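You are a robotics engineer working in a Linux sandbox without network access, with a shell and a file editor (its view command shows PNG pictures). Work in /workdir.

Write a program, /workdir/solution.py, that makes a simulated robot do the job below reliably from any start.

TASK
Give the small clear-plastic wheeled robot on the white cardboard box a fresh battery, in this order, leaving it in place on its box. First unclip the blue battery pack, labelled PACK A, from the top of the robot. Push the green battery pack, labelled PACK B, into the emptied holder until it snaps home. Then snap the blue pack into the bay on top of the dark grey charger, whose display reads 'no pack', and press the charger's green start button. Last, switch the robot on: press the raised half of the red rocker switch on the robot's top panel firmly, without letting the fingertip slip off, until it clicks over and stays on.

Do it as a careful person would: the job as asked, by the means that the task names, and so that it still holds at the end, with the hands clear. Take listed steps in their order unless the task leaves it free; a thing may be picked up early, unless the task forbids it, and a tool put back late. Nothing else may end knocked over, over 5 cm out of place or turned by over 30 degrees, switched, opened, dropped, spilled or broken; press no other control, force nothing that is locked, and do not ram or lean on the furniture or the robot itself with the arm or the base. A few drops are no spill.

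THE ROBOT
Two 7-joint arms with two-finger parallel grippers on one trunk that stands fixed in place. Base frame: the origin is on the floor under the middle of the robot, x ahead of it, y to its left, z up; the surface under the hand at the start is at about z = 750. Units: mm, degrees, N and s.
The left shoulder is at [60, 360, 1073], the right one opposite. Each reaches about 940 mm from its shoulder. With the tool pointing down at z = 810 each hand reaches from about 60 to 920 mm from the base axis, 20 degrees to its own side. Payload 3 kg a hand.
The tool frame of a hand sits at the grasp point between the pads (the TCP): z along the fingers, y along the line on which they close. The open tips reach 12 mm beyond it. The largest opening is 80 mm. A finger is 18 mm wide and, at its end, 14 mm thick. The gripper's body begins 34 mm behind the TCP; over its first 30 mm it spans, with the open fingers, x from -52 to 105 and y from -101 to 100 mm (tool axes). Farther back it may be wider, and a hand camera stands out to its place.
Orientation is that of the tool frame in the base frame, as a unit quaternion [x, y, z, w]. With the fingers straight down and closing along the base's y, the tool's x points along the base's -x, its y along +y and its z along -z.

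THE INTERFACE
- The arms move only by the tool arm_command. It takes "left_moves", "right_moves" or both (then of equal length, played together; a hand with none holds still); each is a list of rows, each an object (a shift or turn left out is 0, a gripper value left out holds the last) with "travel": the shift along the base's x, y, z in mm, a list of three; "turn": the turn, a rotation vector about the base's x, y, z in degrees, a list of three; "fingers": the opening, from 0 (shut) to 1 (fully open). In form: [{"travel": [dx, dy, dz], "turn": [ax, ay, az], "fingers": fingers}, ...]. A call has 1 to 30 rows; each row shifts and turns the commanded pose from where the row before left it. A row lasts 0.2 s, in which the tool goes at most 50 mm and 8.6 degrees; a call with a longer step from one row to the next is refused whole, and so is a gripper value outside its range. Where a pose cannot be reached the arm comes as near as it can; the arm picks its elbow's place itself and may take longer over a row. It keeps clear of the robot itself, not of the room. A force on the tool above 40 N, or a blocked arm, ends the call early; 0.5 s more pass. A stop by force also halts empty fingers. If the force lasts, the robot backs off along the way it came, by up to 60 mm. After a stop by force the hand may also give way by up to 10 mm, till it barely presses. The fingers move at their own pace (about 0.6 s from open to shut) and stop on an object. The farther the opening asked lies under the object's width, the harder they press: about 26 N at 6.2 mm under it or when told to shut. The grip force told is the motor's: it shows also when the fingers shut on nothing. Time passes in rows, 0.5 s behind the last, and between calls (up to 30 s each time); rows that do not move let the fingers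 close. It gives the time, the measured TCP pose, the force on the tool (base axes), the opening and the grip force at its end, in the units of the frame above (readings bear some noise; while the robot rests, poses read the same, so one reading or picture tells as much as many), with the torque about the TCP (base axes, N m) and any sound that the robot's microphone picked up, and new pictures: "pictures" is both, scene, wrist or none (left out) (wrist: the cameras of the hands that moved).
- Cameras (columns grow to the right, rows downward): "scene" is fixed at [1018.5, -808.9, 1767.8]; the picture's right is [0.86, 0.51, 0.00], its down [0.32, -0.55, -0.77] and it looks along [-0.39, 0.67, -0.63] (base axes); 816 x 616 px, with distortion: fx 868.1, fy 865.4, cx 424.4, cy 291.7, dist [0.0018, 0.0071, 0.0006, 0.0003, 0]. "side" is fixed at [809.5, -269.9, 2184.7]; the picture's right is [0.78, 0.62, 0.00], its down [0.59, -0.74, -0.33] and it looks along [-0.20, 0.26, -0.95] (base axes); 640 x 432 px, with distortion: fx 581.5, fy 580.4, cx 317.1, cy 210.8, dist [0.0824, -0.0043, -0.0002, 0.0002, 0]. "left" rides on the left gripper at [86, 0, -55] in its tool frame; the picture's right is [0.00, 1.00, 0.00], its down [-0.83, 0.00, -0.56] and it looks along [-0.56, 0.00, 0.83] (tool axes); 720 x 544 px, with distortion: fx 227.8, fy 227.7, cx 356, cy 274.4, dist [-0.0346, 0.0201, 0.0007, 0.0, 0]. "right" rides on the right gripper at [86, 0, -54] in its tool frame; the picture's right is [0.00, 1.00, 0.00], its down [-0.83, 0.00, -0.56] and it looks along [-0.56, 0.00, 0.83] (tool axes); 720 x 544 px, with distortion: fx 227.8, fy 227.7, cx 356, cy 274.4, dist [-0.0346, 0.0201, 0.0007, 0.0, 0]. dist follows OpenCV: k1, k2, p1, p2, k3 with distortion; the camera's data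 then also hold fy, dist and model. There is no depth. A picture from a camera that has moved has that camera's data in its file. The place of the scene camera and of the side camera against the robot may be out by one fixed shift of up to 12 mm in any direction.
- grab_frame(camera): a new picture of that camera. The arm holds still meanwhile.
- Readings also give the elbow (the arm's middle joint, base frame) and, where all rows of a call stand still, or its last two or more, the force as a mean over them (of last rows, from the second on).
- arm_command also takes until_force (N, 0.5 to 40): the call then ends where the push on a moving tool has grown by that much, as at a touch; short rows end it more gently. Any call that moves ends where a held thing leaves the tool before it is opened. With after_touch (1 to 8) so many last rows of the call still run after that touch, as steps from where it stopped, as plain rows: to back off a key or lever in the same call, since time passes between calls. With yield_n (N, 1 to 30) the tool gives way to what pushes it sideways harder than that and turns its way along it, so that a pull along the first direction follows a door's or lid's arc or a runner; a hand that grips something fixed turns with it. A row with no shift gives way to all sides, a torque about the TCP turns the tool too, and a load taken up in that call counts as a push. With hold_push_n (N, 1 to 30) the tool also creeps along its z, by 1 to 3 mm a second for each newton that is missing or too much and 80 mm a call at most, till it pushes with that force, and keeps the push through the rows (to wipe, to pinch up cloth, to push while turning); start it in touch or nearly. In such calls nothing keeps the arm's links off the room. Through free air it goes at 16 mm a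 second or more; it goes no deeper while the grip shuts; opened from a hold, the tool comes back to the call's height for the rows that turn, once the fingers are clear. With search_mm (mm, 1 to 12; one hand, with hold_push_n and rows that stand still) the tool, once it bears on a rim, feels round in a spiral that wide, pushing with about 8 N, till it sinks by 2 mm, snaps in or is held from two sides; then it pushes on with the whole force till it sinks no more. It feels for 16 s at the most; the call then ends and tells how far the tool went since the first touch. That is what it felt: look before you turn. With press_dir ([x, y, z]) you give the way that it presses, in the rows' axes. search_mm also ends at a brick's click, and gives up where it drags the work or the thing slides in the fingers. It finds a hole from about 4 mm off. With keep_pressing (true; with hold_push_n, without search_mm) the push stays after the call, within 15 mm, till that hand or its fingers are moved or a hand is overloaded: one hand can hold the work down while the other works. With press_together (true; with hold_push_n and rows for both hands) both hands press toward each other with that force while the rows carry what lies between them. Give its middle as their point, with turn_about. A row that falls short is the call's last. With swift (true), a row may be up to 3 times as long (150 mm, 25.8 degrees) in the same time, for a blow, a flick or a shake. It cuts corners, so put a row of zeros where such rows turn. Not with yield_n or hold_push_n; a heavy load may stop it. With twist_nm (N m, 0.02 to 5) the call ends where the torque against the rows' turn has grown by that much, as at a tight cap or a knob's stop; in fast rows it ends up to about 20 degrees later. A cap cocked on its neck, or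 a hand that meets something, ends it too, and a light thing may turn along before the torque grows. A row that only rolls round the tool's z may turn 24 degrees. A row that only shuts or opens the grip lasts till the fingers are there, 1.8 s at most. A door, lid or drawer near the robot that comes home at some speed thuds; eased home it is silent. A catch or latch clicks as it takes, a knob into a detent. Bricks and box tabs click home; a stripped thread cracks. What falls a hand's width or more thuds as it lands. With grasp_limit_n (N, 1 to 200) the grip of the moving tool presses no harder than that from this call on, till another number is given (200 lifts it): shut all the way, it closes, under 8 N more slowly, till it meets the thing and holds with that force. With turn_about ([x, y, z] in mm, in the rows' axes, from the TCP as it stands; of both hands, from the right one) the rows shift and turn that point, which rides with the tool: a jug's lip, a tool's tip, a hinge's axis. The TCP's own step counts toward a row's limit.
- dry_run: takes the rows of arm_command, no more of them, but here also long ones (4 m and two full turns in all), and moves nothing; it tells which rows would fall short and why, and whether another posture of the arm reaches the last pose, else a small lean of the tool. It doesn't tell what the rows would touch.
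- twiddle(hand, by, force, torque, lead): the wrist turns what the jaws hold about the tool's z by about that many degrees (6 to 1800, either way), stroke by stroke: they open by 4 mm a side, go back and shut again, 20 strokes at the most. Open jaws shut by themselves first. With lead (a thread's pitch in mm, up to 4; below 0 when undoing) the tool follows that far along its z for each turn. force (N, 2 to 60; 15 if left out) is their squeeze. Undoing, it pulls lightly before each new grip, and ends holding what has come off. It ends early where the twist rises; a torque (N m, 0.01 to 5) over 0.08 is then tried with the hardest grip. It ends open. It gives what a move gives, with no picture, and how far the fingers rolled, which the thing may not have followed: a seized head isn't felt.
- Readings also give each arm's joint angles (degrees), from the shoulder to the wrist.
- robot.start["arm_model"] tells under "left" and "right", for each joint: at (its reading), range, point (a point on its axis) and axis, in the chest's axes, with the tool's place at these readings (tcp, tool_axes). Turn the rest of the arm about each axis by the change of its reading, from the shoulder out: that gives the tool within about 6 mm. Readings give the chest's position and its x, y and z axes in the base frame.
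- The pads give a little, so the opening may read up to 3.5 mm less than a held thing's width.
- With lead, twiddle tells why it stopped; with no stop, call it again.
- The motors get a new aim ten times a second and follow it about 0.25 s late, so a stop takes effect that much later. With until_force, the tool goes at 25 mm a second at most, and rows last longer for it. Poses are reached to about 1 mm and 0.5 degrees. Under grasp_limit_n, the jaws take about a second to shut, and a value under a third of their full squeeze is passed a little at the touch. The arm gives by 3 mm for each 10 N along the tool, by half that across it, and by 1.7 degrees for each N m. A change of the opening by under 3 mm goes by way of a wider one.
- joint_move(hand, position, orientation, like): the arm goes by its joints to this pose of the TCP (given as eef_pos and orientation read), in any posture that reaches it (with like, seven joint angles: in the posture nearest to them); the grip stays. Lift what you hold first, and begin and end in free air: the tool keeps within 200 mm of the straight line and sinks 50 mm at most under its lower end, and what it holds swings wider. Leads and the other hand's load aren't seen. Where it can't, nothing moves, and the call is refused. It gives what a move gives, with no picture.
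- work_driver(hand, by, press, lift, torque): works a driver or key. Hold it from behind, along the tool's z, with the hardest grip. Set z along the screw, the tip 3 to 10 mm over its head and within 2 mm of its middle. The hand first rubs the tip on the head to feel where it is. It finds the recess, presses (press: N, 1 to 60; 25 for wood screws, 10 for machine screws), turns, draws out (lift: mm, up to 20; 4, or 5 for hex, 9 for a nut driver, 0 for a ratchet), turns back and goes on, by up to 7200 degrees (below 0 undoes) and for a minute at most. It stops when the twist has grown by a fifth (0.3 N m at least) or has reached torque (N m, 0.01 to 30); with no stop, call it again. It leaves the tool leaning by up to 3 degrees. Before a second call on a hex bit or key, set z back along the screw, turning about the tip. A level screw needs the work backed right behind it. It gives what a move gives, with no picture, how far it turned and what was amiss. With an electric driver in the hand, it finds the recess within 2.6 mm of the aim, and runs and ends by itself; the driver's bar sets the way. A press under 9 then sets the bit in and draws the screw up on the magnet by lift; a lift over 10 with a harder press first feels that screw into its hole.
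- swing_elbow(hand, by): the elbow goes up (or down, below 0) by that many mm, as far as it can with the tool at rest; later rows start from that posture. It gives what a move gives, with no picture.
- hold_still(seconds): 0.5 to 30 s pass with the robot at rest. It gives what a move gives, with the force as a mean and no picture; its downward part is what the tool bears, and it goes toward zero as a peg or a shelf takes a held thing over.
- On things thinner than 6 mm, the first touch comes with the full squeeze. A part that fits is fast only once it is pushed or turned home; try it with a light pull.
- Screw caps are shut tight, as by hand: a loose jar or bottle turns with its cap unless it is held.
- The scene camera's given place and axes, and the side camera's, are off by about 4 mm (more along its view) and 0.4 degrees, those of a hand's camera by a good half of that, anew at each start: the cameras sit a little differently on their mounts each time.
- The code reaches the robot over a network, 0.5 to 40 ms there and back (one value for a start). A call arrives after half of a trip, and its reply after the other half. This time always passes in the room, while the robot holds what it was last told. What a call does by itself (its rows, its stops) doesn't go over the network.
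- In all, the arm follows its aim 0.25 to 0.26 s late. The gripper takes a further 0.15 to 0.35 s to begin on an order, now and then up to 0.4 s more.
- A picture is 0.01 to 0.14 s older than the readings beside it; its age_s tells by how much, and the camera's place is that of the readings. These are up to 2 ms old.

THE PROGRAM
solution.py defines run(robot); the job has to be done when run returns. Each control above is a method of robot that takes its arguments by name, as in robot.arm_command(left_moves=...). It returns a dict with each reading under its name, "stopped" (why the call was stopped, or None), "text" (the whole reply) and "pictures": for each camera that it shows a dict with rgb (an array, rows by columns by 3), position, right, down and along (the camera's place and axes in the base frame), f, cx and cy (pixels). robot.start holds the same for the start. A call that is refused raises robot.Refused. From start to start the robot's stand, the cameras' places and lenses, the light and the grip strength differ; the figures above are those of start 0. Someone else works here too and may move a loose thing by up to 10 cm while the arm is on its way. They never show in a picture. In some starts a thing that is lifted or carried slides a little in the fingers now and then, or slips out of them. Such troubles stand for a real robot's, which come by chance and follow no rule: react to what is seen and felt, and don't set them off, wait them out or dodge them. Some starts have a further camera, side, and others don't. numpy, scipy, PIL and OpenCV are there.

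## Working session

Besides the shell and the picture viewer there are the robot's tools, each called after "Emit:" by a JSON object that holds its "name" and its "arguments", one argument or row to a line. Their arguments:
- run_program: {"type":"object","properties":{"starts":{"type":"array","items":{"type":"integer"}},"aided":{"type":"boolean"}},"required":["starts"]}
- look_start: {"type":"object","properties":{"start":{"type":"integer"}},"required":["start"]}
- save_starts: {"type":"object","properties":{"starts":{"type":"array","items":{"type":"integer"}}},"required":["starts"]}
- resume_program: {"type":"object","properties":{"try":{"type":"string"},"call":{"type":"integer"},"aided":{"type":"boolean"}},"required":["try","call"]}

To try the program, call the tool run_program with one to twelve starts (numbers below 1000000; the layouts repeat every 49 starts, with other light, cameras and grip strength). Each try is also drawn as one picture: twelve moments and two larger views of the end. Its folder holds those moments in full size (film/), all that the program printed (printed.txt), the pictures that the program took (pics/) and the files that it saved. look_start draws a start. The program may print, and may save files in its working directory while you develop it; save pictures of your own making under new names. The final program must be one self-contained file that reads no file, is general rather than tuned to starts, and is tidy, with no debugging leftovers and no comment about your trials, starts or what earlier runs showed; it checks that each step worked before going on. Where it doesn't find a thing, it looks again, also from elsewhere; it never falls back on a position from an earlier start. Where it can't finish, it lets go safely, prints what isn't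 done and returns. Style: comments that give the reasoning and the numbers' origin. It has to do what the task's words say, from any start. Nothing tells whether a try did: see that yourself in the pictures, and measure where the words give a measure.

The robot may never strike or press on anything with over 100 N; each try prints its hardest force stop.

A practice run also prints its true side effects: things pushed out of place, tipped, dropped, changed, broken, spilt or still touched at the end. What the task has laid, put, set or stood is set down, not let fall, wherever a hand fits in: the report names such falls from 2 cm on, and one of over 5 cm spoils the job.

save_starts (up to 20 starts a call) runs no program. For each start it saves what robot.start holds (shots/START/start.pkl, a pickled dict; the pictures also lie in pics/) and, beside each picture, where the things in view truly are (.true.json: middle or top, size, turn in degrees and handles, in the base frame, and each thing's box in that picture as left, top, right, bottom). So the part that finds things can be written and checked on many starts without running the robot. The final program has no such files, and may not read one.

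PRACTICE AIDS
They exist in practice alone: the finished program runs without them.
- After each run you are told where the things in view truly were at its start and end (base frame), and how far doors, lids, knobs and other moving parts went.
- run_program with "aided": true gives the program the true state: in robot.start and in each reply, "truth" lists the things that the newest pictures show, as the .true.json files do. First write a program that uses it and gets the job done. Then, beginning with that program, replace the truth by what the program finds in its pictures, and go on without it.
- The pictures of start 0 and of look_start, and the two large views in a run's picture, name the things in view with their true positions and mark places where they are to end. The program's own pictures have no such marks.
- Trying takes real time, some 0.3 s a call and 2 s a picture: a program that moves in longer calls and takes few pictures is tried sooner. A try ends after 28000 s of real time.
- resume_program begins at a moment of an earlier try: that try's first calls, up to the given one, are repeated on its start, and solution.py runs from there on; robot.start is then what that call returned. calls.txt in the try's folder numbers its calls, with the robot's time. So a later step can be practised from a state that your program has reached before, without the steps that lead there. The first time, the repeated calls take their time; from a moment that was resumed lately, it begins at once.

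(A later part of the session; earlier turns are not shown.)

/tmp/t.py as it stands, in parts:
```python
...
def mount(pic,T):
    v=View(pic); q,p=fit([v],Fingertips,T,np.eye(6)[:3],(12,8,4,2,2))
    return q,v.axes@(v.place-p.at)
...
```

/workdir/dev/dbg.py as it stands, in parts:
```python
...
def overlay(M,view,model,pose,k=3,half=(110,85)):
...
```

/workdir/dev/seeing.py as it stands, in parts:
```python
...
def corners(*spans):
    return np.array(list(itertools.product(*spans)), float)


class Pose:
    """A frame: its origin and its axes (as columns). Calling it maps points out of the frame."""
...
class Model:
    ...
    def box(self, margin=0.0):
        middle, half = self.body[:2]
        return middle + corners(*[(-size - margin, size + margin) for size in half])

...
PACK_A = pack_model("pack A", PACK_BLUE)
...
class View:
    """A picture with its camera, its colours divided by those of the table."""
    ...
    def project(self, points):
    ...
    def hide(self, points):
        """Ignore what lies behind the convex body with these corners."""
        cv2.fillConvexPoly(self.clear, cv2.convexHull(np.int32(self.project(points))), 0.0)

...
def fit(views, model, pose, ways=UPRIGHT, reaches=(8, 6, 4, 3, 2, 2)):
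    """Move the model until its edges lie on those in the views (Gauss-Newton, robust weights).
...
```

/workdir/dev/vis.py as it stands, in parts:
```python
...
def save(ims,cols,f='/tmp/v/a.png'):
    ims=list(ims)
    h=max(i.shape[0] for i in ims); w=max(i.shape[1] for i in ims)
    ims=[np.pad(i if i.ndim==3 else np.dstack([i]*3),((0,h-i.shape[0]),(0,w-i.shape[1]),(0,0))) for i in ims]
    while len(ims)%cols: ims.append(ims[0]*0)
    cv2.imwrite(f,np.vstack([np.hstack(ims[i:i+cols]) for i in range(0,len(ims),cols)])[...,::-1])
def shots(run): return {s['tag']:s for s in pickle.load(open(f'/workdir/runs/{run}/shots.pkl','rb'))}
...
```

```bash
cd /workdir/dev; cat p1_geom.py p2_models.py
```

```text
import itertools

import cv2
import numpy as np
from scipy.spatial.transform import Rotation

X, Y, Z = np.eye(3)
TABLE_Z = 750.0  # "about" in the task; it only seeds the searches, the close looks measure heights


# ------------------------------------------------------------------------------------ geometry

def turn(axis, degrees):
    return Rotation.from_rotvec(np.asarray(axis, float) * degrees, degrees=True).as_matrix()


def turn_between(start, end):
    """The rotation vector (degrees, base axes) that takes one set of axes to the other."""
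    return Rotation.from_matrix(end @ start.T).as_rotvec(degrees=True)


def unit(vectors):
    return vectors / (np.linalg.norm(vectors, axis=-1, keepdims=True) + 1e-9)


def corners(*spans):
    return np.array(list(itertools.product(*spans)), float)


class Pose:
    """A frame: its origin and its axes (as columns). Calling it maps points out of the frame."""

    def __init__(self, at=(0, 0, 0), axes=np.eye(3)):
        self.at = np.array(at, float)
        self.axes = np.array(axes, float)

    def __call__(self, points):
        return np.asarray(points, float) @ self.axes.T + self.at

    def __mul__(self, other):
        return Pose(self(other.at), self.axes @ other.axes)

    def inverse(self):
        return Pose(-self.at @ self.axes, self.axes.T)

    def shifted(self, by):
        return Pose(self.at + by, self.axes)

    @property
    def heading(self):
        """How far the frame's y axis is turned about the vertical, in degrees."""
        return np.degrees(np.arctan2(-self.axes[0, 1], self.axes[1, 1]))

    @property
    def tilt(self):
        """The angle between the frame's z axis and the vertical, in degrees."""
        return np.degrees(np.arccos(np.clip(self.axes[2, 2], -1, 1)))


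# ---------------------------------------------------------------------- what the things look like
# Each thing is a rounded box, flat coloured patches, or both. Sizes (mm) are measured in rectified
# close-ups; colours are RGB relative to the white table top. In every frame z is up, the print
# reads along -y, and so the contacts of packs and holders lie toward -y.

def rect(x0, x1, y0, y1, z):
    return np.array([(x0, y0, z), (x1, y0, z), (x1, y1, z), (x0, y1, z)], float)


def disc(x, y, radius, z):
    angles = np.radians(np.arange(0, 360, 30))
    return np.c_[x + radius * np.cos(angles), y + radius * np.sin(angles), np.full(12, z)]


class Model:
    """body is (middle, half sizes, edge radius, colour); patches are (outline, colour, sharp).

    Patches are listed from the lowest up. Only those with a sharp outline are used to measure.
    """

    def __init__(self, name, patches, body=None):
        self.name, self.patches, self.body = name, patches, body
        rows = []
        for number, (outline, colour, sharp) in enumerate(patches):
            if not sharp:
                continue
            for start, end in zip(outline, np.roll(outline, -1, axis=0)):
                along = unit(end - start)
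                out = np.cross(along, Z)
                for point in self.spread(start, end):
                    covered = self.paint_at(point - out)[0] != number
                    beside, other = self.paint_at(point + 1.5 * out)
                    contrast = np.subtract(other, colour)
                    # The rim of a body is taken from its silhouette instead.
                    on_rim = body is not None and beside == -2
                    if not covered and not on_rim and np.linalg.norm(contrast) > 0.15:
                        rows.append((point, along, out, contrast))
        self.patch_edges = rows

    @staticmethod
    def spread(start, end):
        """Points about 3 mm apart along an edge, clear of its corners."""
        count = max(1, round(np.linalg.norm(end - start) / 3))
        return start + np.outer((np.arange(count) + 0.5) / count, end - start)

    def paint_at(self, point):
        """The layer (patch number, -1 body, -2 surroundings) and colour seen from above."""
        for number, (outline, colour, _) in reversed(list(enumerate(self.patches))):
            if cv2.pointPolygonTest(np.float32(outline[:, :2]), tuple(point[:2]), False) >= 0:
                return number, colour
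        if self.body and np.all(np.abs(point - self.body[0])[:2] <= self.body[1][:2]):
            return -1, self.body[3]
        return -2, WHITE

    def box(self, margin=0.0):
        middle, half = self.body[:2]
        return middle + corners(*[(-size - margin, size + margin) for size in half])

    def edges(self, eye):
        """Points, directions, outward directions and colour steps of the edges seen from eye."""
        rows = list(self.patch_edges) if eye[2] > 0.25 * np.linalg.norm(eye) else []
        if self.body:
            middle, half, radius, colour = self.body
            core = np.subtract(half, radius)
            for axis, (i, j) in enumerate([(1, 2), (0, 2), (0, 1)]):
                along = np.eye(3)[axis]
                for side_i, side_j in corners((-1, 1), (-1, 1)):
                    offset = np.zeros(3)
                    offset[[i, j]] = side_i * core[i], side_j * core[j]
                    # The silhouette grazes the rounding at right angles to the line of sight.
                    sight = unit((eye - middle - offset) * (1 - along))
                    for out in np.cross(along, sight), np.cross(sight, along):
                        if out[i] * side_i > 0 and out[j] * side_j > 0:
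                            line = middle + offset + radius * out
                            rows += [(point, along, out, np.subtract(WHITE, colour)) for point in
                                     self.spread(line - core[axis] * along, line + core[axis] * along)]
        return [np.array(column) for column in zip(*rows)]

    def template(self, rest, pixel):
        """The view from above in the attitude rest: picture, its middle's (x, y), its height."""
        shapes = [(self.box() @ rest.T, self.body[3])] if self.body else []
        if rest[2, 2] > 0.9:
            shapes += [(outline @ rest.T, colour) for outline, colour, _ in self.patches]
        points = np.vstack([shape for shape, _ in shapes])
        middle = (points.min(0) + points.max(0))[:2] / 2
        size = np.ceil((np.ptp(points, axis=0)[:2] + 12) / pixel).astype(int)
        fine = 6  # painted six times finer, so that edges fall between pixels
        canvas = np.ones((size[1] * fine, size[0] * fine, 3), np.float32)
        for shape, colour in shapes:
            outline = ((shape[:, :2] - middle) / pixel + size / 2) * fine
            cv2.fillConvexPoly(canvas, cv2.convexHull(np.int32(outline)), tuple(map(float, colour)))
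        height = shapes[0][0][:, 2].max()
        return cv2.resize(canvas, tuple(size), interpolation=cv2.INTER_AREA), middle, height


WHITE = (1.0, 1.0, 1.0)
BLACK = (0.24, 0.24, 0.24)
GOLD = (1.0, 0.85, 0.45)
PACK_GREEN = (0.27, 0.66, 0.36)
PACK_BLUE = (0.20, 0.42, 0.85)
PACK_HALF = np.array([17.0, 36.0, 13.0])
TAB_HEIGHT = 11.0  # of the two end tabs of a holder, above its plate


def pack_patches(colour, top):
    lettering = np.add(colour, WHITE) / 2
    return [(rect(-16.5, -7.0, -35.5, 35.5, top), BLACK, True),
            (rect(3.0, 14.7, -17.2, 17.2, top), lettering * 1.1, True),
            (rect(-5.2, 0.0, -21.0, 32.0, top), lettering * 0.9, False)]


def pack_model(name, colour):
    return Model(name, pack_patches(colour, PACK_HALF[2]), (np.zeros(3), PACK_HALF, 3.0, colour))


def holder_patches(sharp):
    """The robot's holder and the charger's bay are the same part; the origin is on its plate."""
    return [(rect(-17.5, 17.5, -40.5, 40.5, 0), BLACK, sharp),
            (rect(-10, 10, 37.5, 44, 0), BLACK, False),
            (rect(-10, 10, -44, -37.5, 0), BLACK, False),
            (rect(4.8, 11.2, -29.2, -22.8, 0.4), GOLD, True),
            (rect(-11.2, -4.8, -29.2, -22.8, 0.4), GOLD, True)]


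def seated_patches(colour):
    """A pack in a holder, as flat patches."""
    top = 2 * PACK_HALF[2]
    return [(rect(-16.5, 16.5, -35.2, 35.2, top), colour, True)] + pack_patches(colour, top)


ROBOT_SCREEN = rect(-46.0, -31.5, -38.0, 12.0, 5.0)
ROCKER = np.array([-66.0, 34.0, 9.0])
PANEL = [(rect(-83.5, -25.5, -47.0, 47.0, 2.0), (0.13, 0.34, 0.23), True),
         (ROBOT_SCREEN, (0.03, 0.06, 0.03), False),
         (disc(-67.0, -32.0, 9.5, 10.0), BLACK, False),                     # speed dial
         (disc(-38.0, 30.0, 6.2, 7.5), WHITE, True),                        # zero button
         (disc(-70.0, 14.0, 6.2, 7.5), (0.90, 0.72, 0.20), True),           # roller button
         (disc(-70.0, -6.0, 6.2, 7.5), (0.20, 0.40, 0.80), True),           # kick button
         (rect(-77.0, -55.0, 28.0, 40.0, 9.0), (0.75, 0.20, 0.20), True)]   # rocker

CHARGER_SCREEN = rect(-65.0, -43.0, -18.0, 48.0, -2.0)
START_BUTTON = np.array([-53.0, -39.0, 4.0])
CHARGER_BODY = (np.array([-24.0, 0.0, -20.0]), np.array([52.5, 60.0, 17.0]), 3.0, (0.26, 0.32, 0.36))
CHARGER_TOP = [(CHARGER_SCREEN, (0.15, 0.40, 0.20), False),
               (disc(*START_BUTTON[:2], 8.0, START_BUTTON[2]), (0.26, 0.68, 0.38), True)]

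PACK_A = pack_model("pack A", PACK_BLUE)
PACK_B = pack_model("pack B", PACK_GREEN)
ROBOT_WITH_A = Model("the robot", PANEL + seated_patches(PACK_BLUE))
ROBOT_WITH_B = Model("the robot", PANEL + seated_patches(PACK_GREEN))
ROBOT_EMPTY = Model("the robot's holder", PANEL + holder_patches(True))
CHARGER_EMPTY = Model("the charger", CHARGER_TOP + holder_patches(False), CHARGER_BODY)
CHARGER_WITH_A = Model("the charger", CHARGER_TOP + seated_patches(PACK_BLUE), CHARGER_BODY)
ROBOT_HOLDER_HEIGHT = 167.0  # of the plates above the table
CHARGER_BAY_HEIGHT = 37.0


class Fingertips:
    """The outline of the two black pads, fully open, in the tool frame."""

    @staticmethod
    def edges(_eye):
        lines = [((9, 40.0, 9.25), (9, 47.5, 9.25), Z), ((9, 49.25, 7.5), (9, 49.3, -4), Y),
                 ((7, 48.1, -6.1), (-7, 48.1, -6.1), Y), ((-9, 41.5, -5.35), (-9, 47.0, -5.35), -Z)]
        rows = []
        for line, side in itertools.product(lines, (-1, 1)):
            start, end, out = np.array(line) * [1, side, 1]
            rows += [(point, unit(end - start), out, np.full(3, 0.4)) for point in np.linspace(start, end, 6)]
        return [np.array(column) for column in zip(*rows)]
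```

```bash
cd /workdir/dev; cat p3_vision.py; cat base.py vis.py dbg.py
```

```text
# -------------------------------------------------------------------------------------- vision

class View:
    """A picture with its camera, its colours divided by those of the table."""

    def __init__(self, picture, place=None):
        self.place = np.array(picture["position"] if place is None else place, float)
        self.axes = np.array([picture["right"], picture["down"], picture["along"]], float)
        self.focus = np.array([picture["f"], picture.get("fy", picture["f"])])
        self.centre = np.array([picture["cx"], picture["cy"]])
        self.distortion = np.array(picture.get("dist", np.zeros(5)), float)
        rgb = cv2.GaussianBlur(picture["rgb"].astype(np.float32), (0, 0), 0.6)
        # The table fills most of every picture and is the brighter part of it.
        pixels = rgb[::4, ::4].reshape(-1, 3)
        brightness = pixels.sum(1)
        low, high = np.percentile(brightness, [55, 90])
        self.rgb = rgb / np.median(pixels[(brightness >= low) & (brightness <= high)], axis=0)
        self.clear = np.ones(rgb.shape[:2], np.float32)

    def project(self, points):
        local = (np.asarray(points, float) - self.place) @ self.axes.T
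        # Clipped well outside the picture, where the lens formula no longer holds.
        x, y = np.moveaxis(np.clip(local[..., :2] / np.maximum(local[..., 2:], 1e-3), -3, 3), -1, 0)
        k1, k2, p1, p2, k3 = self.distortion
        r2 = x * x + y * y
        gain = np.maximum(1 + r2 * (k1 + r2 * (k2 + r2 * k3)), 0.5)
        bent = [x * gain + 2 * p1 * x * y + p2 * (r2 + 2 * x * x),
                y * gain + 2 * p2 * x * y + p1 * (r2 + 2 * y * y)]
        return self.centre + self.focus * np.stack(bent, -1)

    def hide(self, points):
        """Ignore what lies behind the convex body with these corners."""
        cv2.fillConvexPoly(self.clear, cv2.convexHull(np.int32(self.project(points))), 0.0)

    def sample(self, pixels):
        """The colours at a grid of pixels, and whether each is in the picture and not hidden."""
        pixels = pixels.astype(np.float32)
        return (cv2.remap(self.rgb, pixels, None, cv2.INTER_LINEAR),
                cv2.remap(self.clear, pixels, None, cv2.INTER_LINEAR) > 0.99)

    def rectify(self, pose, half_x, half_y, pixel):
        """The x-y plane of pose as seen from straight above: columns along x, rows along y."""
        xs, ys = (pixel * np.arange(-round(half / pixel), round(half / pixel) + 1) for half in (half_x, half_y))
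        grid = np.stack(np.broadcast_arrays(xs, ys[:, None], 0.0), -1)
        return self.sample(self.project(pose(grid)))


def features(rgb):
    """Brightness and two hues. The hues count double: most of the clutter is grey or black."""
    return cv2.transform(np.minimum(rgb, 1.2), np.array([[1 / 3, 1 / 3, 1 / 3], [-2, 2, 0], [-1, -1, 2]]))


def match(view, model, around, span, pixel, rest=np.eye(3), headings=range(0, 360, 10)):
    """Where the model's origin, at the height of around and within span of it, fits the view.

    Returns (correlation, pose) of the best few places, best first.
    """
    template, middle, height = model.template(rest, pixel)
    template = cv2.GaussianBlur(features(template), (0, 0), 0.7)
    plane = Pose(around + height * Z)
    half = span + np.hypot(*middle) + pixel * max(template.shape[:2]) / 2
    rgb, seen = view.rectify(plane, half, half, pixel)
    rgb[~seen] = WHITE
    flat = features(rgb)
    side = len(flat)
    centre = (side - 1) / 2
    # A correlation ignores contrast, so on the bare table it would follow noise and shadows;
    # a faint chequer pattern, which no template resembles, gives that a floor.
    chequer = 0.1 * (np.indices((side, side)).sum(0) % 2)[..., None].astype(np.float32)
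    found = []
    for heading in headings:
        spin = cv2.getRotationMatrix2D((centre, centre), float(heading), 1)
        turned = cv2.warpAffine(flat, spin, (side, side), borderValue=(1, 0, 0))
        scores = cv2.matchTemplate(turned + chequer, template, cv2.TM_CCOEFF_NORMED)
        for _ in range(3):
            _, score, _, corner = cv2.minMaxLoc(scores)
            cv2.circle(scores, corner, int(30 / pixel), -1, -1)
            offset = (corner + (np.array(template.shape[1::-1]) - 1) / 2 - centre) * pixel - middle
            axes = turn(Z, heading)
            if np.hypot(*offset) <= span:
                found.append((score, Pose(around + axes @ [*offset, 0], axes @ rest)))
    return strongest(found)


def strongest(found, count=4, apart=30):
    """The best of these (score, pose) pairs that are at different places."""
    kept = []
    for score, pose in sorted(found, key=lambda pair: -pair[0]):
        if len(kept) < count and all(np.linalg.norm((pose.at - other.at)[:2]) > apart for _, other in kept):
            kept.append((score, pose))
    return kept


def find_edges(view, model, pose, reach):
    """Search across each edge of the model, up to reach pixels, for its step in colour.

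    Returns the edge points (model frame), the pixels found, the edges' normals in the picture,
    and each step's size as a share of the expected one. Hidden points are left out.
    """
    points, along, out, contrast = model.edges(pose.inverse()(view.place))
    pixels = view.project(pose(points))
    tangent = unit(view.project(pose(points + along)) - pixels)
    normal = tangent[:, ::-1] * [1, -1]
    normal *= np.sign(np.sum(normal * (view.project(pose(points + out)) - pixels), 1))[:, None]
    steps = np.arange(-reach - 1.5, reach + 1.6, 0.25)
    across = pixels[:, None] + steps[:, None] * normal[:, None]
    samples = [view.sample(across + side * tangent[:, None]) for side in (-1.2, 0, 1.2)]
    profile = np.einsum("nsc,nc->ns", np.mean([rgb for rgb, _ in samples], 0), contrast)
    rise = (profile[:, 10:] - profile[:, :-10]) / np.sum(contrast ** 2, 1)[:, None]
    steps = steps[5:-5]
    # The nearer of two like steps wins; a parabola through the peak gives the fraction.
    peak = 1 + np.argmax((rise * np.exp(-0.35 * (steps / reach) ** 2))[:, 1:-1], 1)
    before, top, after = (rise[np.arange(len(peak)), peak + k] for k in (-1, 0, 1))
    fraction = np.clip(0.5 * (before - after) / np.minimum(before - 2 * top + after, -1e-9), -1, 1)
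    found = pixels + (steps[peak] + 0.25 * fraction)[:, None] * normal
    seen = samples[1][1][:, np.abs(np.arange(profile.shape[1]) - profile.shape[1] // 2) <= 8].all(1)
    return points[seen], found[seen], normal[seen], top[seen]


UPRIGHT = np.eye(6)[[0, 1, 2, 5]]  # the ways a fit may move a thing: shifts, then turns (base axes)
ANY_WAY = np.eye(6)


def fit(views, model, pose, ways=UPRIGHT, reaches=(8, 6, 4, 3, 2, 2)):
    """Move the model until its edges lie on those in the views (Gauss-Newton, robust weights).

    Returns (quality, pose); quality is the share of visible edge points met within a pixel.
    """
    def moved(amounts):
        change = amounts @ ways
        return Pose(pose.at + change[:3], turn(change[3:], 1) @ pose.axes)

    def misses(amounts):
        trial = moved(amounts)
        return np.concatenate([np.sum((view.project(trial(points)) - found) * normal, 1)
                               for view, (points, found, normal, _) in zip(views, hits)])

    still = np.zeros(len(ways))
    for reach in reaches:
        hits = [find_edges(view, model, pose, reach) for view in views]
        distinct = np.concatenate([hit[3] for hit in hits]) > 0.12
        if distinct.sum() < 20:
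            return 0.0, pose
        miss = misses(still)
        slopes = np.stack([(misses(0.01 * way) - miss) / 0.01 for way in np.eye(len(ways))], 1)
        amounts = still
        for _ in range(8):
            weights = distinct / (1 + ((miss + slopes @ amounts) / (0.3 * reach)) ** 2) ** 2
            normal_matrix = slopes.T @ (weights[:, None] * slopes) + 0.02 * np.eye(len(ways))
            amounts = -np.linalg.solve(normal_matrix, slopes.T @ (weights * miss))
        miss = misses(amounts)
        pose = moved(amounts)
    return float(np.mean(distinct & (np.abs(miss) < 1))), pose


import numpy as np, pickle, time
from scipy.spatial.transform import Rotation as Rot
np.set_printoptions(precision=1, suppress=True, linewidth=200)
DOWN = Rot.from_quat([0,1,0,0])
def Rz(a): return Rot.from_euler('z',a,degrees=True)
def Ry(a): return Rot.from_euler('y',a,degrees=True)
def Rx(a): return Rot.from_euler('x',a,degrees=True)
def ori(yaw=0,tilt=0,flip=False):
    return Rz(yaw)*Ry(-tilt)*(Rz(180) if flip else Rz(0))*DOWN
class H:
    shots=[]
    def __init__(s,robot,side):
        s.r=robot; s.side=side; s.last=robot.start; s.cp=s.pos; s.cr=s.rot
    @property
    def pos(s): return np.array(s.last[s.side+'_eef_pos'])
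    @property
    def rot(s): return Rot.from_quat(s.last[s.side+'_orientation'])
    def show(s,tag=''):
        l=s.last; k=s.side
        extra=[x for x in l['text'].split('\n') if not x.startswith(('left_','right_','chest','time','left joints','right joints'))]
        print(tag,'t',l['time'],s.pos,'lag',s.pos-s.cp,(s.rot*s.cr.inv()).as_rotvec(degrees=True),'F',l[k+'_ft_force'],'M',l[k+'_moment'],'w',l[k+'_grip_width'],l[k+'_grip_force'],'q',np.round(l[k+'_joint angles']),'stop',l['stopped'],extra)
    def cmd(s,rows,**kw):
        s.last=s.r.arm_command(**{s.side+'_moves':rows},**kw)
        for r in rows:
            s.cp=s.cp+r.get('travel',[0,0,0]); s.cr=Rot.from_rotvec(r.get('turn',[0,0,0]),degrees=True)*s.cr
        if s.last['stopped']: s.cp=s.pos; s.cr=s.rot
        return s.last
    def go(s,p=None,R=None,fingers=None,step=40,astep=8,rv=None,**kw):
        d=(np.array(p,float)-s.cp) if p is not None else np.zeros(3)
        w=(R*s.cr.inv()).as_rotvec(degrees=True) if R is not None else np.zeros(3)
        if rv is not None: w=np.array(rv,float)
        n=max(1,int(np.ceil(max(np.linalg.norm(d)/step,np.linalg.norm(w)/astep))))
        row={'travel':list(d/n),'turn':list(w/n)}
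        if fingers is not None: row['fingers']=fingers
        while n>0:
            k=min(n,30); s.cmd([row]*k,**kw); n-=k
            if s.last['stopped']: break
        return s.last
    def by(s,d,**kw): return s.go(s.cp+d,**kw)
    def grip(s,f,**kw): return s.cmd([{'fingers':f}],**kw)
    def pic(s,tag,cam=None):
        cam=cam or s.side
        r=s.cmd([{}],pictures='wrist') if cam==s.side else s.r.grab_frame(camera=cam)
        p=r['pictures'][cam]; s.seen=r
        H.shots.append(dict(tag=tag,cam=cam,pic=p,pos=s.pos,quat=s.rot.as_quat(),w=s.last[s.side+'_grip_width'],truth=r.get('truth')))
        pickle.dump(H.shots,open('shots.pkl','wb'))
        return p
    def fine(s,p,R,**kw):
        s.go(p,R,**kw); s.show('  f0'); s.cmd([{}]*2); s.show('  f1')
def truth(r,*names):
    for t in r.get('truth') or []:
        if t['name'] in names: print('   TRUE',{k:t[k] for k in t if k in('name','centre','yaw','tilt','now')})
def aim(target,dist,R):
    "TCP position so that the camera's axis hits target at dist"
    return np.array(target)-R.apply([-0.5618,0,0.8272])*dist-R.apply([86,0,-55])
def brief(L,tag):
    l=L.last; k=L.side; print(tag,L.pos,'cmd',L.cp,'F',l[k+'_ft_force'],'M',l[k+'_moment'],'w',l[k+'_grip_width'],l['stopped'],[x for x in l['text'].split('\n') if 'heard' in x])
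def sync(*hs):
    pass
import numpy as np, cv2, pickle, json
def project(c,P):
    d=np.asarray(P,float)-c['position']
    z=d@np.asarray(c['along']); x=d@np.asarray(c['right'])/z; y=d@np.asarray(c['down'])/z
    k1,k2,p1,p2,k3=c['dist']; r2=x*x+y*y; g=1+r2*(k1+r2*(k2+r2*k3))
    xd=x*g+2*p1*x*y+p2*(r2+2*x*x); yd=y*g+p1*(r2+2*y*y)+2*p2*x*y
    return np.stack([c['cx']+c['f']*xd,c['cy']+c['fy']*yd],-1)
def ray(c,uv):
    K=np.array([[c['f'],0,c['cx']],[0,c['fy'],c['cy']],[0,0,1]])
    n=cv2.undistortPoints(np.array(uv,float).reshape(-1,1,2),K,np.array(c['dist'],float)).reshape(-1,2)
    d=n[:,:1]*np.array(c['right'])+n[:,1:]*np.array(c['down'])+np.array(c['along'])
    return d/np.linalg.norm(d,axis=1,keepdims=True)
def plane(c,o,u,v,hu,hv,s):
    a=np.arange(-hu,hu+1e-6,1/s); b=np.arange(-hv,hv+1e-6,1/s)
    P=np.array(o,float)+a[None,:,None]*np.array(u,float)+b[:,None,None]*np.array(v,float)
    m=project(c,P).astype(np.float32)
    return cv2.remap(c['rgb'],m[...,0],m[...,1],cv2.INTER_CUBIC)
def grid(im,hu,hv,s,st=10):
    im=im.copy()
    for a in range(-int(hu//st)*st,int(hu)+1,st):
        x=int(round((a+hu)*s)); im[::4,min(x,im.shape[1]-1)]=(0,255,255); cv2.putText(im,str(a),(x+2,12),0,.4,(255,255,0))
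    for a in range(-int(hv//st)*st,int(hv)+1,st):
        y=int(round((a+hv)*s)); im[min(y,im.shape[0]-1),::4]=(0,255,255); cv2.putText(im,str(a),(2,y-2),0,.4,(255,255,0))
    return im
def save(ims,cols,f='/tmp/v/a.png'):
    ims=list(ims)
    h=max(i.shape[0] for i in ims); w=max(i.shape[1] for i in ims)
    ims=[np.pad(i if i.ndim==3 else np.dstack([i]*3),((0,h-i.shape[0]),(0,w-i.shape[1]),(0,0))) for i in ims]
    while len(ims)%cols: ims.append(ims[0]*0)
    cv2.imwrite(f,np.vstack([np.hstack(ims[i:i+cols]) for i in range(0,len(ims),cols)])[...,::-1])
def shots(run): return {s['tag']:s for s in pickle.load(open(f'/workdir/runs/{run}/shots.pkl','rb'))}
def gam(im,g=0.6): return (255*(im/255.)**g).astype(np.uint8)
import sys,time,pickle,json,glob; sys.path.insert(0,'/workdir/dev')
import numpy as np, cv2
from vis import save, shots, gam
np.set_printoptions(precision=1,suppress=True,linewidth=200)
def overlay(M,view,model,pose,k=3,half=(110,85)):
    im=np.clip(view.rgb*190,0,255).astype(np.uint8); im=gam(im,.7); im[view.clear<.5]//=2
    pts,found,n,top=M.find_edges(view,model,pose,2)
    uv=view.project(pose(pts)); c=uv.mean(0).round().astype(int) if len(uv) else np.array([360,270])
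    im=cv2.resize(cv2.getRectSubPix(im,(2*half[0]+1,2*half[1]+1),tuple(map(float,c))),None,fx=k,fy=k,interpolation=cv2.INTER_CUBIC)
    for p,f,t,nn in zip(uv,found,top,n):
        q=((p-c+half+.5)*k).astype(int); good=t>.12 and abs((p-f)@nn)<1
        cv2.circle(im,tuple(map(int,q)),1,(0,255,0) if good else (255,0,0),-1)
    return im
```

```bash
cd /workdir; cat solution.py; python -c "
import json;d=json.load(open('shots/0/pics/000_scene.true.json')) if False else None
"; ls shots/0 shots/0/pics; ls runs/008_start5 runs/008_start5/pics | head -60
```

```text
import numpy as np, pickle, time
from scipy.spatial.transform import Rotation as Rot
np.set_printoptions(precision=1, suppress=True, linewidth=200)
DOWN = Rot.from_quat([0,1,0,0])
def Rz(a): return Rot.from_euler('z',a,degrees=True)
def Ry(a): return Rot.from_euler('y',a,degrees=True)
def Rx(a): return Rot.from_euler('x',a,degrees=True)
def ori(yaw=0,tilt=0,flip=False):
    return Rz(yaw)*Ry(-tilt)*(Rz(180) if flip else Rz(0))*DOWN
class H:
    shots=[]
    def __init__(s,robot,side):
        s.r=robot; s.side=side; s.last=robot.start; s.cp=s.pos; s.cr=s.rot
    @property
    def pos(s): return np.array(s.last[s.side+'_eef_pos'])
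    @property
    def rot(s): return Rot.from_quat(s.last[s.side+'_orientation'])
    def show(s,tag=''):
        l=s.last; k=s.side
        extra=[x for x in l['text'].split('\n') if not x.startswith(('left_','right_','chest','time','left joints','right joints'))]
        print(tag,'t',l['time'],s.pos,'lag',s.pos-s.cp,(s.rot*s.cr.inv()).as_rotvec(degrees=True),'F',l[k+'_ft_force'],'M',l[k+'_moment'],'w',l[k+'_grip_width'],l[k+'_grip_force'],'q',np.round(l[k+'_joint angles']),'stop',l['stopped'],extra)
    def cmd(s,rows,**kw):
        s.last=s.r.arm_command(**{s.side+'_moves':rows},**kw)
        for r in rows:
            s.cp=s.cp+r.get('travel',[0,0,0]); s.cr=Rot.from_rotvec(r.get('turn',[0,0,0]),degrees=True)*s.cr
        if s.last['stopped']: s.cp=s.pos; s.cr=s.rot
        return s.last
    def go(s,p=None,R=None,fingers=None,step=40,astep=8,rv=None,**kw):
        d=(np.array(p,float)-s.cp) if p is not None else np.zeros(3)
        w=(R*s.cr.inv()).as_rotvec(degrees=True) if R is not None else np.zeros(3)
        if rv is not None: w=np.array(rv,float)
        n=max(1,int(np.ceil(max(np.linalg.norm(d)/step,np.linalg.norm(w)/astep))))
        row={'travel':list(d/n),'turn':list(w/n)}
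        if fingers is not None: row['fingers']=fingers
        while n>0:
            k=min(n,30); s.cmd([row]*k,**kw); n-=k
            if s.last['stopped']: break
        return s.last
    def by(s,d,**kw): return s.go(s.cp+d,**kw)
    def grip(s,f,**kw): return s.cmd([{'fingers':f}],**kw)
    def pic(s,tag,cam=None):
        cam=cam or s.side
        r=s.cmd([{}],pictures='wrist') if cam==s.side else s.r.grab_frame(camera=cam)
        p=r['pictures'][cam]; s.seen=r
        H.shots.append(dict(tag=tag,cam=cam,pic=p,pos=s.pos,quat=s.rot.as_quat(),w=s.last[s.side+'_grip_width'],truth=r.get('truth')))
        pickle.dump(H.shots,open('shots.pkl','wb'))
        return p
    def fine(s,p,R,**kw):
        s.go(p,R,**kw); s.show('  f0'); s.cmd([{}]*2); s.show('  f1')
def truth(r,*names):
    for t in r.get('truth') or []:
        if t['name'] in names: print('   TRUE',{k:t[k] for k in t if k in('name','centre','yaw','tilt','now')})
def aim(target,dist,R):
    "TCP position so that the camera's axis hits target at dist"
    return np.array(target)-R.apply([-0.5618,0,0.8272])*dist-R.apply([86,0,-55])
def brief(L,tag):
    l=L.last; k=L.side; print(tag,L.pos,'cmd',L.cp,'F',l[k+'_ft_force'],'M',l[k+'_moment'],'w',l[k+'_grip_width'],l['stopped'],[x for x in l['text'].split('\n') if 'heard' in x])
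def sync(*hs):
    pass
def run(robot):
    L=H(robot,'left'); R=H(robot,'right')
    T={t['name']:np.array(t['centre']) for t in robot.start['truth']}
    off=T['wheeled chassis']-[781,288,857]
    A=np.array([824,281.5,943.])+off; C=np.array([570,-200,787.])+off; B=np.array([525,-65,776.])+off
    o=ori(0,26,True)
    r=robot.dry_run(left_moves=[{'travel':[600,0,-200]}]); print({k:v for k,v in r.items() if k!='pictures'})
    r=robot.dry_run(left_moves=[{'travel':[0,0,-100],'turn':[0,0,-180]},{'turn':[0,0,-90]}]); print({k:v for k,v in r.items() if k!='pictures'})
    r=robot.dry_run(left_moves=[{'travel':[0,0,-100]}]); print({k:v for k,v in r.items() if k!='pictures'})
    L.pic('L_f0'); R.pic('R_f0')
    R.go(R.cp,rv=[0,0,180],astep=20); R.go([480,-200,1150],o); R.pic('R_over')
    for i,(yaw,tilt,d) in enumerate([(0,26,200),(0,26,140),(0,0,170),(-90,10,170),(-180,0,170),(-180,20,170)]):
        q=ori(yaw,tilt,True); R.go(aim(C,d,q),q); R.cmd([{}]); R.pic('C%d'%i)
    R.go([480,-300,1000],ori(-90,0,True)); R.go([450,-420,1100],o)
    L.go(L.cp,rv=[0,0,-180],astep=20); L.go([600,250,1180],o); L.pic('L_over')
    for i,(yaw,tilt,d) in enumerate([(24,26,200),(24,26,140),(24,5,160),(100,10,160)]):
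        q=ori(yaw,tilt,True); L.go(aim(B,d,q),q); L.cmd([{}]); L.pic('B%d'%i)
    L.go([600,150,1100],o)
    for i,(dx,dy,d) in enumerate([(-30,0,200),(-30,0,150),(-70,0,150),(-30,50,150),(-30,-50,150),(0,0,140)]):
        L.go(aim(A+[dx,dy,0],d,o),o); L.cmd([{}]); L.pic('A%d'%i)
    if off[0]==0:
        for i,yaw in enumerate([0,90,180]):
            q=ori(yaw,0,True); L.go(aim(A+[-30,0,0],180,q),q); L.cmd([{}]); L.pic('A%d'%(i+6))
        L.go(None,ori(90,0,True))
    G=A+[-4,0,3]
    L.go(G+[0,0,40],o); L.go(G+[0,0,20],o,step=10); L.go(G,o,step=5,until_force=4); L.pic('open'); L.grip(0); L.by([0,0,25],step=3); brief(L,'pull')
    for i,d in enumerate([[-45,0,35],[-70,0,50],[-90,0,60],[-100,30,60],[-70,0,90]]):
        L.go(G+d,o,step=20); L.cmd([{}]); L.pic('E%d'%i)
    L.go(G+[0,0,30],o); L.go(G+[0,0,16],o,step=10)
    L.go(G-[0,0,3],o,step=2,until_force=8); brief(L,'in1')
    L.by([0,0,-15],step=2,until_force=20); brief(L,'in2'); L.pic('in'); brief(L,'after'); truth(L.seen,'battery pack','wheeled chassis')
    L.grip(1); L.by([-20,0,50])
shots/0:
pics
start.pkl

shots/0/pics:
000_left.json
000_left.png
000_left.true.json
000_right.json
000_right.png
000_right.true.json
000_scene.json
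000_scene.png
000_scene.true.json
000_side.json
000_side.png
000_side.true.json
runs/008_start5:
calls.txt
film
film.png
pics
printed.txt
shots.pkl
solution.py

runs/008_start5/pics:
000_left.json
000_left.png
000_right.json
000_right.png
000_scene.json
000_scene.png
000_side.json
000_side.png
004_left.json
004_left.png
005_right.json
005_right.png
009_right.json
009_right.png
012_right.json
012_right.png
016_right.json
016_right.png
019_right.json
019_right.png
023_right.json
023_right.png
027_right.json
027_right.png
030_right.json
030_right.png
037_left.json
037_left.png
041_left.json
041_left.png
044_left.json
044_left.png
048_left.json
048_left.png
051_left.json
051_left.png
056_left.json
056_left.png
059_left.json
059_left.png
063_left.json
063_left.png
066_left.json
066_left.png
070_left.json
070_left.png
073_left.json
073_left.png
077_left.json
077_left.png
```

View /workdir/start0/pics/000_scene.png

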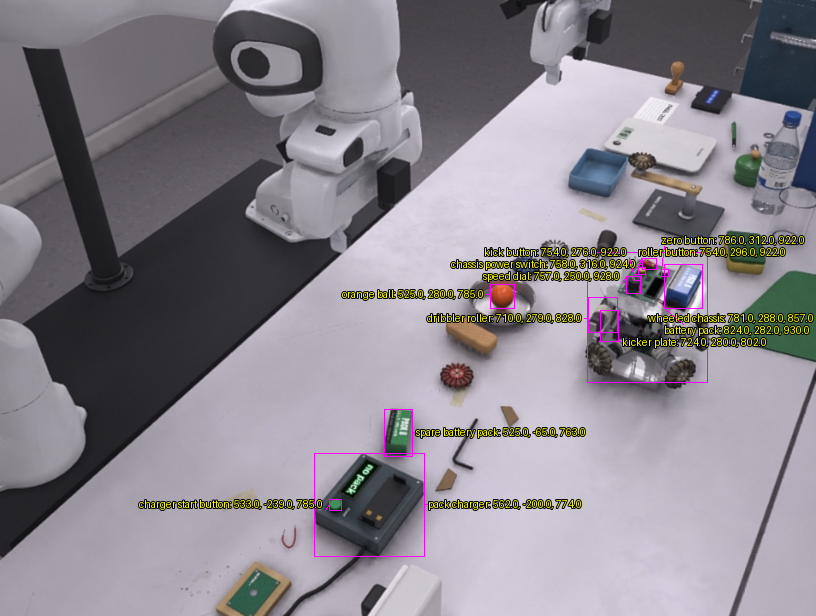

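```bash
cd /workdir/dev; mkdir -p /tmp/v; cat > t1.py <<'E'
from dbg import *
import seeing as M
S=shots('008_start5')
print(list(S))
for t in S['A1']['truth']: print(t)
print({k:v for k,v in S['A1']['pic'].items() if k!='rgb'})
save([S[k]['pic']['rgb'] for k in ['L_over','R_over','A1','E1']],2)
E
cat p1_geom.py p2_models.py p3_vision.py > seeing.py; python t1.py; head -c 1500 ../runs/008_start5/printed.txt | cut -c1-600
```

```text
['L_f0', 'R_f0', 'R_over', 'C0', 'C1', 'C2', 'C3', 'C4', 'C5', 'L_over', 'B0', 'B1', 'B2', 'B3', 'A0', 'A1', 'A2', 'A3', 'A4', 'A5', 'A6', 'A7', 'A8', 'open', 'E0', 'E1', 'E2', 'E3', 'E4', 'in']
{'name': 'wheeled chassis', 'centre': [781.0, 288.0, 857.0], 'size': [185.0, 174.0, 141.0], 'yaw': -90.0, 'tilt': 0, 'foot_top_z': [787.0, 928.0]}
{'name': 'pack charger', 'centre': [562.0, -200.0, 774.0], 'size': [120.0, 105.0, 48.0], 'yaw': -90.0, 'tilt': 0, 'foot_top_z': [750.0, 798.0]}
{'name': 'charger start button', 'centre': [533.0, -239.0, 785.0], 'handles': [[533.0, -239.0, 791.0]], 'moves': 'slides', 'axis': [0.0, 0.0, -1.0], 'now': -0.0, 'shut_open': [0.0, 2.0]}
{'name': 'chassis power switch', 'centre': [758.0, 316.0, 924.0], 'handles': [[759.0, 316.0, 926.0]], 'moves': 'turns', 'axis': [0.0, -1.0, 0.0], 'pivot': [758.0, 316.0, 923.0], 'now': -12.0, 'shut_open': [-12.0, 12.0]}
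{'name': 'kick button', 'centre': [754.0, 276.0, 922.0], 'handles': [[754.0, 276.0, 925.0]], 'moves': 'slides', 'axis': [0.0, 0.0, -1.0], 'now': -0.0, 'shut_open': [0.0, 2.0]}
{'name': 'roller button', 'centre': [754.0, 296.0, 922.0], 'handles': [[754.0, 296.0, 925.0]], 'moves': 'slides', 'axis': [0.0, 0.0, -1.0], 'now': -0.0, 'shut_open': [0.0, 2.0]}
{'name': 'speed dial', 'centre': [757.0, 250.0, 928.0], 'moves': 'turns', 'axis': [0.0, 0.0, -1.0], 'pivot': [757.0, 250.0, 920.0], 'now': 0.0, 'shut_open': [0.0, 270.0]}
{'name': 'zero button', 'centre': [786.0, 312.0, 922.0], 'handles': [[786.0, 312.0, 925.0]], 'moves': 'slides', 'axis': [0.0, 0.0, -1.0], 'now': -0.0, 'shut_open': [0.0, 2.0]}
{'name': 'battery pack', 'centre': [824.0, 282.0, 930.0], 'size': [72.0, 34.0, 26.0], 'yaw': -90.0, 'tilt': 0, 'foot_top_z': [917.0, 943.0]}
{'name': 'wooden gear', 'centre': [708.0, 331.0, 837.0], 'handles': [[708.0, 331.0, 839.0]], 'moves': 'turns', 'axis': [0.0, 0.0, 1.0], 'pivot': [708.0, 331.0, 839.0], 'now': 0.0, 'shut_open': [0.0, 360.0]}
{'name': 'dribbler roller', 'centre': [710.0, 279.0, 828.0], 'handles': [[710.0, 273.0, 828.0]], 'moves': 'turns', 'axis': [0.0, -1.0, 0.0], 'pivot': [710.0, 280.0, 828.0], 'now': -0.0, 'shut_open': [0.0, 360.0]}
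{'name': 'kicker plate', 'centre': [724.0, 280.0, 802.0], 'moves': 'slides', 'axis': [-1.0, 0.0, 0.0], 'now': -0.0, 'shut_open': [0.0, 12.0]}
{'name': 'second spoked wheel', 'centre': [738.0, 194.0, 806.0], 'handles': [[737.0, 192.0, 806.0]], 'moves': 'turns', 'axis': [-0.45, -0.89, 0.0], 'pivot': [738.0, 194.0, 806.0], 'now': -0.0, 'shut_open': [0.0, 360.0]}
{'name': 'mailer box lid', 'centre': [760.0, 281.0, 782.0], 'handles': [[714.0, 284.0, 770.0]], 'moves': 'turns', 'axis': [0.0, 1.0, 0.0], 'pivot': [829.0, 284.0, 786.0], 'now': -0.0, 'shut_open': [0.0, 170.0]}
{'name': 'third spoked wheel', 'centre': [861.0, 334.0, 806.0], 'handles': [[862.0, 335.0, 806.0]], 'moves': 'turns', 'axis': [0.83, 0.56, 0.0], 'pivot': [860.0, 334.0, 806.0], 'now': 0.0, 'shut_open': [0.0, 360.0]}
{'name': 'fourth spoked wheel', 'centre': [860.0, 226.0, 806.0], 'handles': [[862.0, 225.0, 806.0]], 'moves': 'turns', 'axis': [0.83, -0.56, 0.0], 'pivot': [860.0, 226.0, 806.0], 'now': -0.0, 'shut_open': [0.0, 360.0]}
{'position': array([ 815. ,  283. , 1090.4]), 'right': array([-0., -1., -0.]), 'down': array([-1. ,  0. ,  0.1]), 'along': array([-0.1,  0. , -1. ]), 'f': 227.8, 'cx': 356.0, 'cy': 274.4, 'fy': 227.7, 'dist': array([-0.,  0.,  0.,  0.,  0.]), 'model': 'radial', 'age_s': 0.03}
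{'stopped': None, 'text': 'left hand would fall short: row 1 (row 1: the arm is stretched; short by 266.0 mm and 0.0 degrees; no clear posture reaches the last pose from here)', 'left hand would fall short': 'row 1 (row 1: the arm is stretched; short by 266.0 mm and 0.0 degrees; no clear posture reaches the last pose from here)', 'truth': [{'name': 'wheeled chassis', 'centre': [781.0, 288.0, 857.0], 'size': [185.0, 174.0, 141.0], 'yaw': -90.0, 'tilt': 0, 'foot_top_z': [787.0, 928.0]}, {'name': 'pack charger', 'centre': [562.0, -200.0, 774.0], 'size': [120.0, 105.0, 48.0], 'yaw': -90.0, 'tilt':
```

View /tmp/v/a.png

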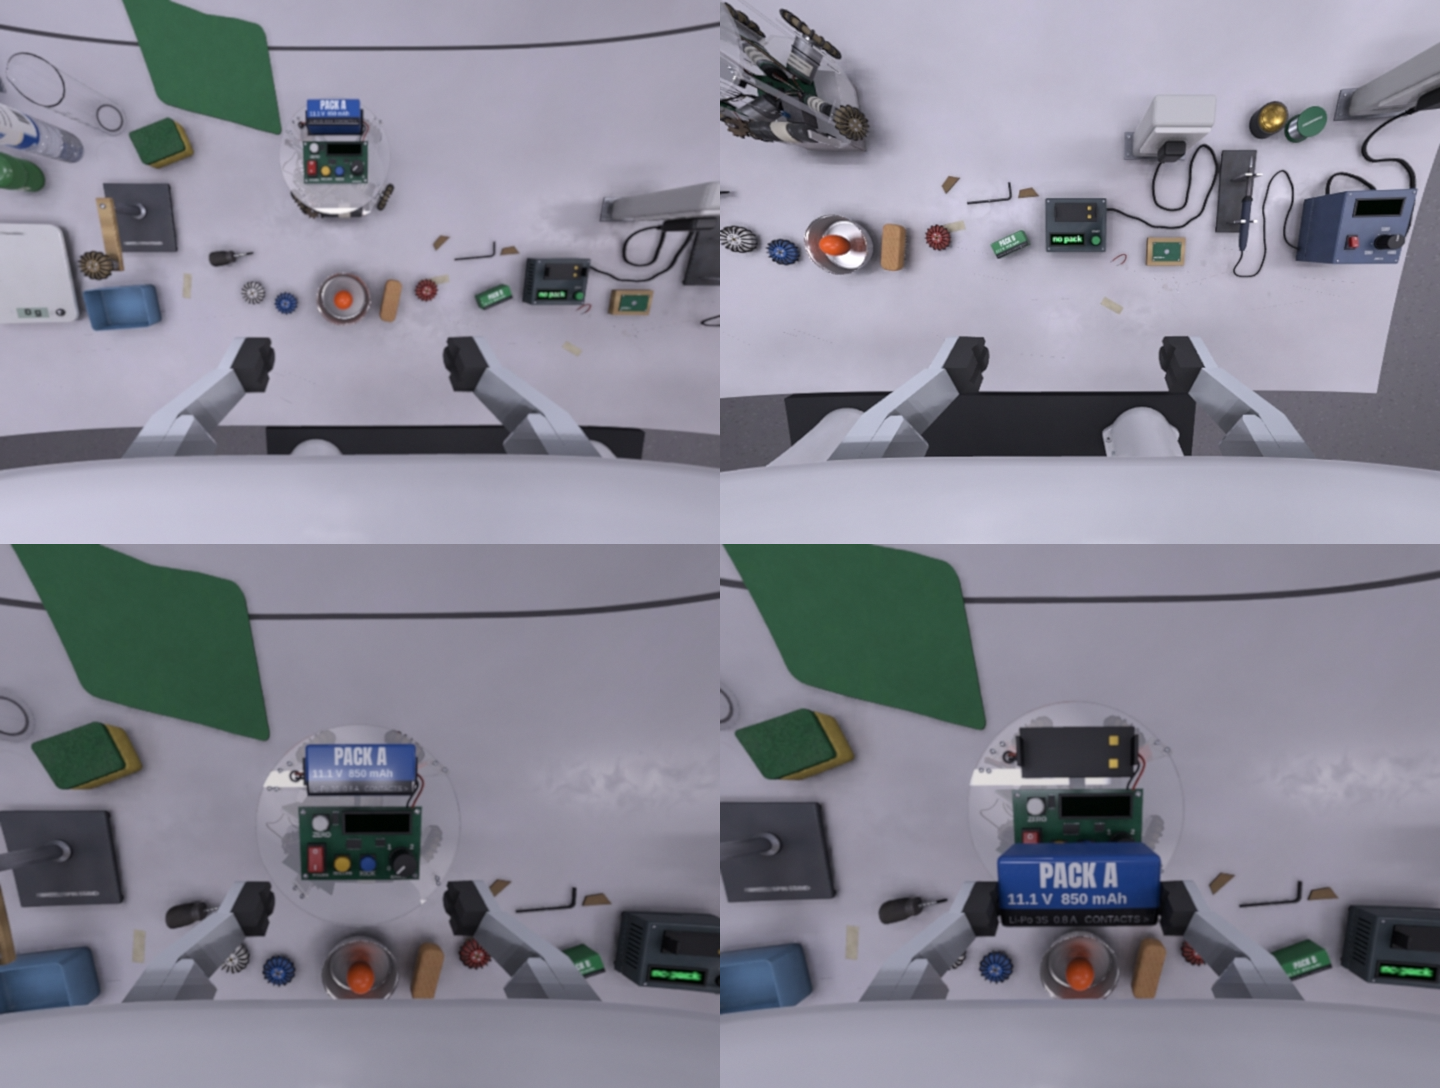

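```bash
cd /workdir/dev; cat > cal.py <<'E'
from dbg import *
import seeing as M
from scipy.spatial.transform import Rotation as Rot
OFF={0:(0,0),1:(100,-50),2:(100,0),3:(50,50),4:(50,0)}
def tool(s): return M.Pose(s['pos'],Rot.from_quat(s['quat']).as_matrix())
def mount_of(s):
    v=M.View(s['pic']); q,p=M.fit([v],M.Fingertips,tool(s),np.eye(6)[:3],(12,8,4,2,2))
    return q,v.axes@(v.place-p.at),v,p
def view(s,mount,held=None):
    v=M.View(s['pic']); v.place=s['pos']+mount@v.axes; T=tool(s); h=s['w']/2
    for sg in(-1,1):
        v.hide(T(M.corners((-10,10),(sg*(h-.5),sg*(h+15)),(-7,10))))
        v.hide(T(M.corners((-11,11),(sg*(h+7),sg*(h+35)),(-45,-6))))
    row=int(v.project(T([25,0,-34]))[1]); v.clear[row:]=0
    if held is not None: v.hide((T*held)(M.PACK_A.box(2)))
    return v
def load(run):
    S=shots(run); m={}
    for side,k in(('left','L_f0'),('right','R_f0')): m[side]=mount_of(S[k])[1]
    ch=[t for t in S['A1']['truth'] if t['name']=='wheeled chassis'][0]
    off=np.array(ch['centre'])-[781,288,857]
    return S,m,off
RUNS=['008_start5','008_start10','008_start2','008_start8']
E
cat > t2.py <<'E'
from cal import *
ims=[]
for r in RUNS:
    S=shots(r)
    for k in ['L_f0','L_over','B0','A0','A1','R_f0','R_over','C0']:
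        q,m,v,p=mount_of(S[k]); print(r,k,round(q,2),np.round(m,2).tolist(), np.round(p.at-S[k]['pos'],1))
        if k in('L_f0','R_f0'): ims.append(overlay(M,v,M.Fingertips,p,2,(150,45)))
save(ims,2)
E
python t2.py
```

```text
008_start5 L_f0 1.0 [-1.2, -39.57, -95.57] [ 1.2  0.8 -1.9]
008_start5 L_over 1.0 [-1.19, -39.57, -95.57] [ 0.6 -1.3 -1.9]
008_start5 B0 0.96 [-1.22, -39.54, -95.56] [ 1.2 -1.2 -2.4]
008_start5 A0 1.0 [-1.19, -39.61, -95.55] [ 0.7 -1.4 -2.2]
008_start5 A1 1.0 [-1.16, -39.6, -95.55] [ 0.7 -1.4 -2. ]
008_start5 R_f0 1.0 [1.17, -39.06, -94.36] [ 0.3 -1.9 -0.8]
008_start5 R_over 0.75 [1.18, -38.97, -94.36] [ 1.7  0.8 -0.4]
008_start5 C0 1.0 [1.18, -39.0, -94.35] [ 1.6  0.6 -0.4]
008_start10 L_f0 0.98 [0.75, -40.61, -93.58] [ 1.  -0.   0.1]
008_start10 L_over 0.9 [0.88, -40.51, -93.68] [-0.4  1.3  0. ]
008_start10 B0 1.0 [0.94, -40.71, -93.71] [-0.7  1.3 -0.1]
008_start10 A0 0.98 [0.92, -40.66, -93.7] [-0.3  1.6 -0.1]
008_start10 A1 1.0 [0.91, -40.61, -93.67] [-0.3  1.4 -0. ]
008_start10 R_f0 0.96 [0.52, -41.21, -93.87] [1.6 0.5 1.2]
008_start10 R_over 0.77 [0.62, -41.24, -93.82] [-0.7  1.5  0.5]
008_start10 C0 0.98 [0.62, -41.25, -93.83] [-0.6  1.7  0.3]
008_start2 L_f0 1.0 [-1.24, -40.89, -88.84] [-1.8  1.5  3.8]
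008_start2 L_over 1.0 [-1.13, -40.96, -88.87] [-0.  -0.7  4.4]
008_start2 B0 1.0 [-1.15, -40.96, -88.91] [ 0.3 -0.6  4.4]
008_start2 A0 0.94 [-1.17, -40.89, -88.96] [ 0.5 -0.4  4.7]
008_start2 A1 1.0 [-1.16, -40.93, -88.92] [ 0.3 -0.8  4.6]
008_start2 R_f0 0.58 [1.98, -37.81, -93.45] [-1.3 -1.1 -0.8]
008_start2 R_over 0.42 [-0.66, -37.18, -87.53] [4.3 0.1 6. ]
008_start2 C0 1.0 [4.52, -39.68, -97.49] [ 0.2  5.3 -3.9]
008_start8 L_f0 1.0 [1.75, -42.72, -90.78] [ 0.7 -2.1  3.7]
008_start8 L_over 1.0 [1.82, -42.74, -90.84] [-2.1  1.1  3. ]
008_start8 B0 1.0 [1.83, -42.76, -90.83] [-2.7  0.2  2.7]
008_start8 A0 0.88 [1.81, -42.7, -90.85] [-2.   1.4  2.9]
008_start8 A1 1.0 [1.87, -42.73, -90.85] [-2.3  1.6  2.8]
008_start8 R_f0 0.98 [0.3, -41.02, -95.33] [ 1.9 -0.8 -0.8]
008_start8 R_over 0.75 [0.4, -40.97, -95.34] [-1.2 -0.2 -1.5]
008_start8 C0 1.0 [0.41, -41.02, -95.35] [-0.9 -0.3 -1.4]
```

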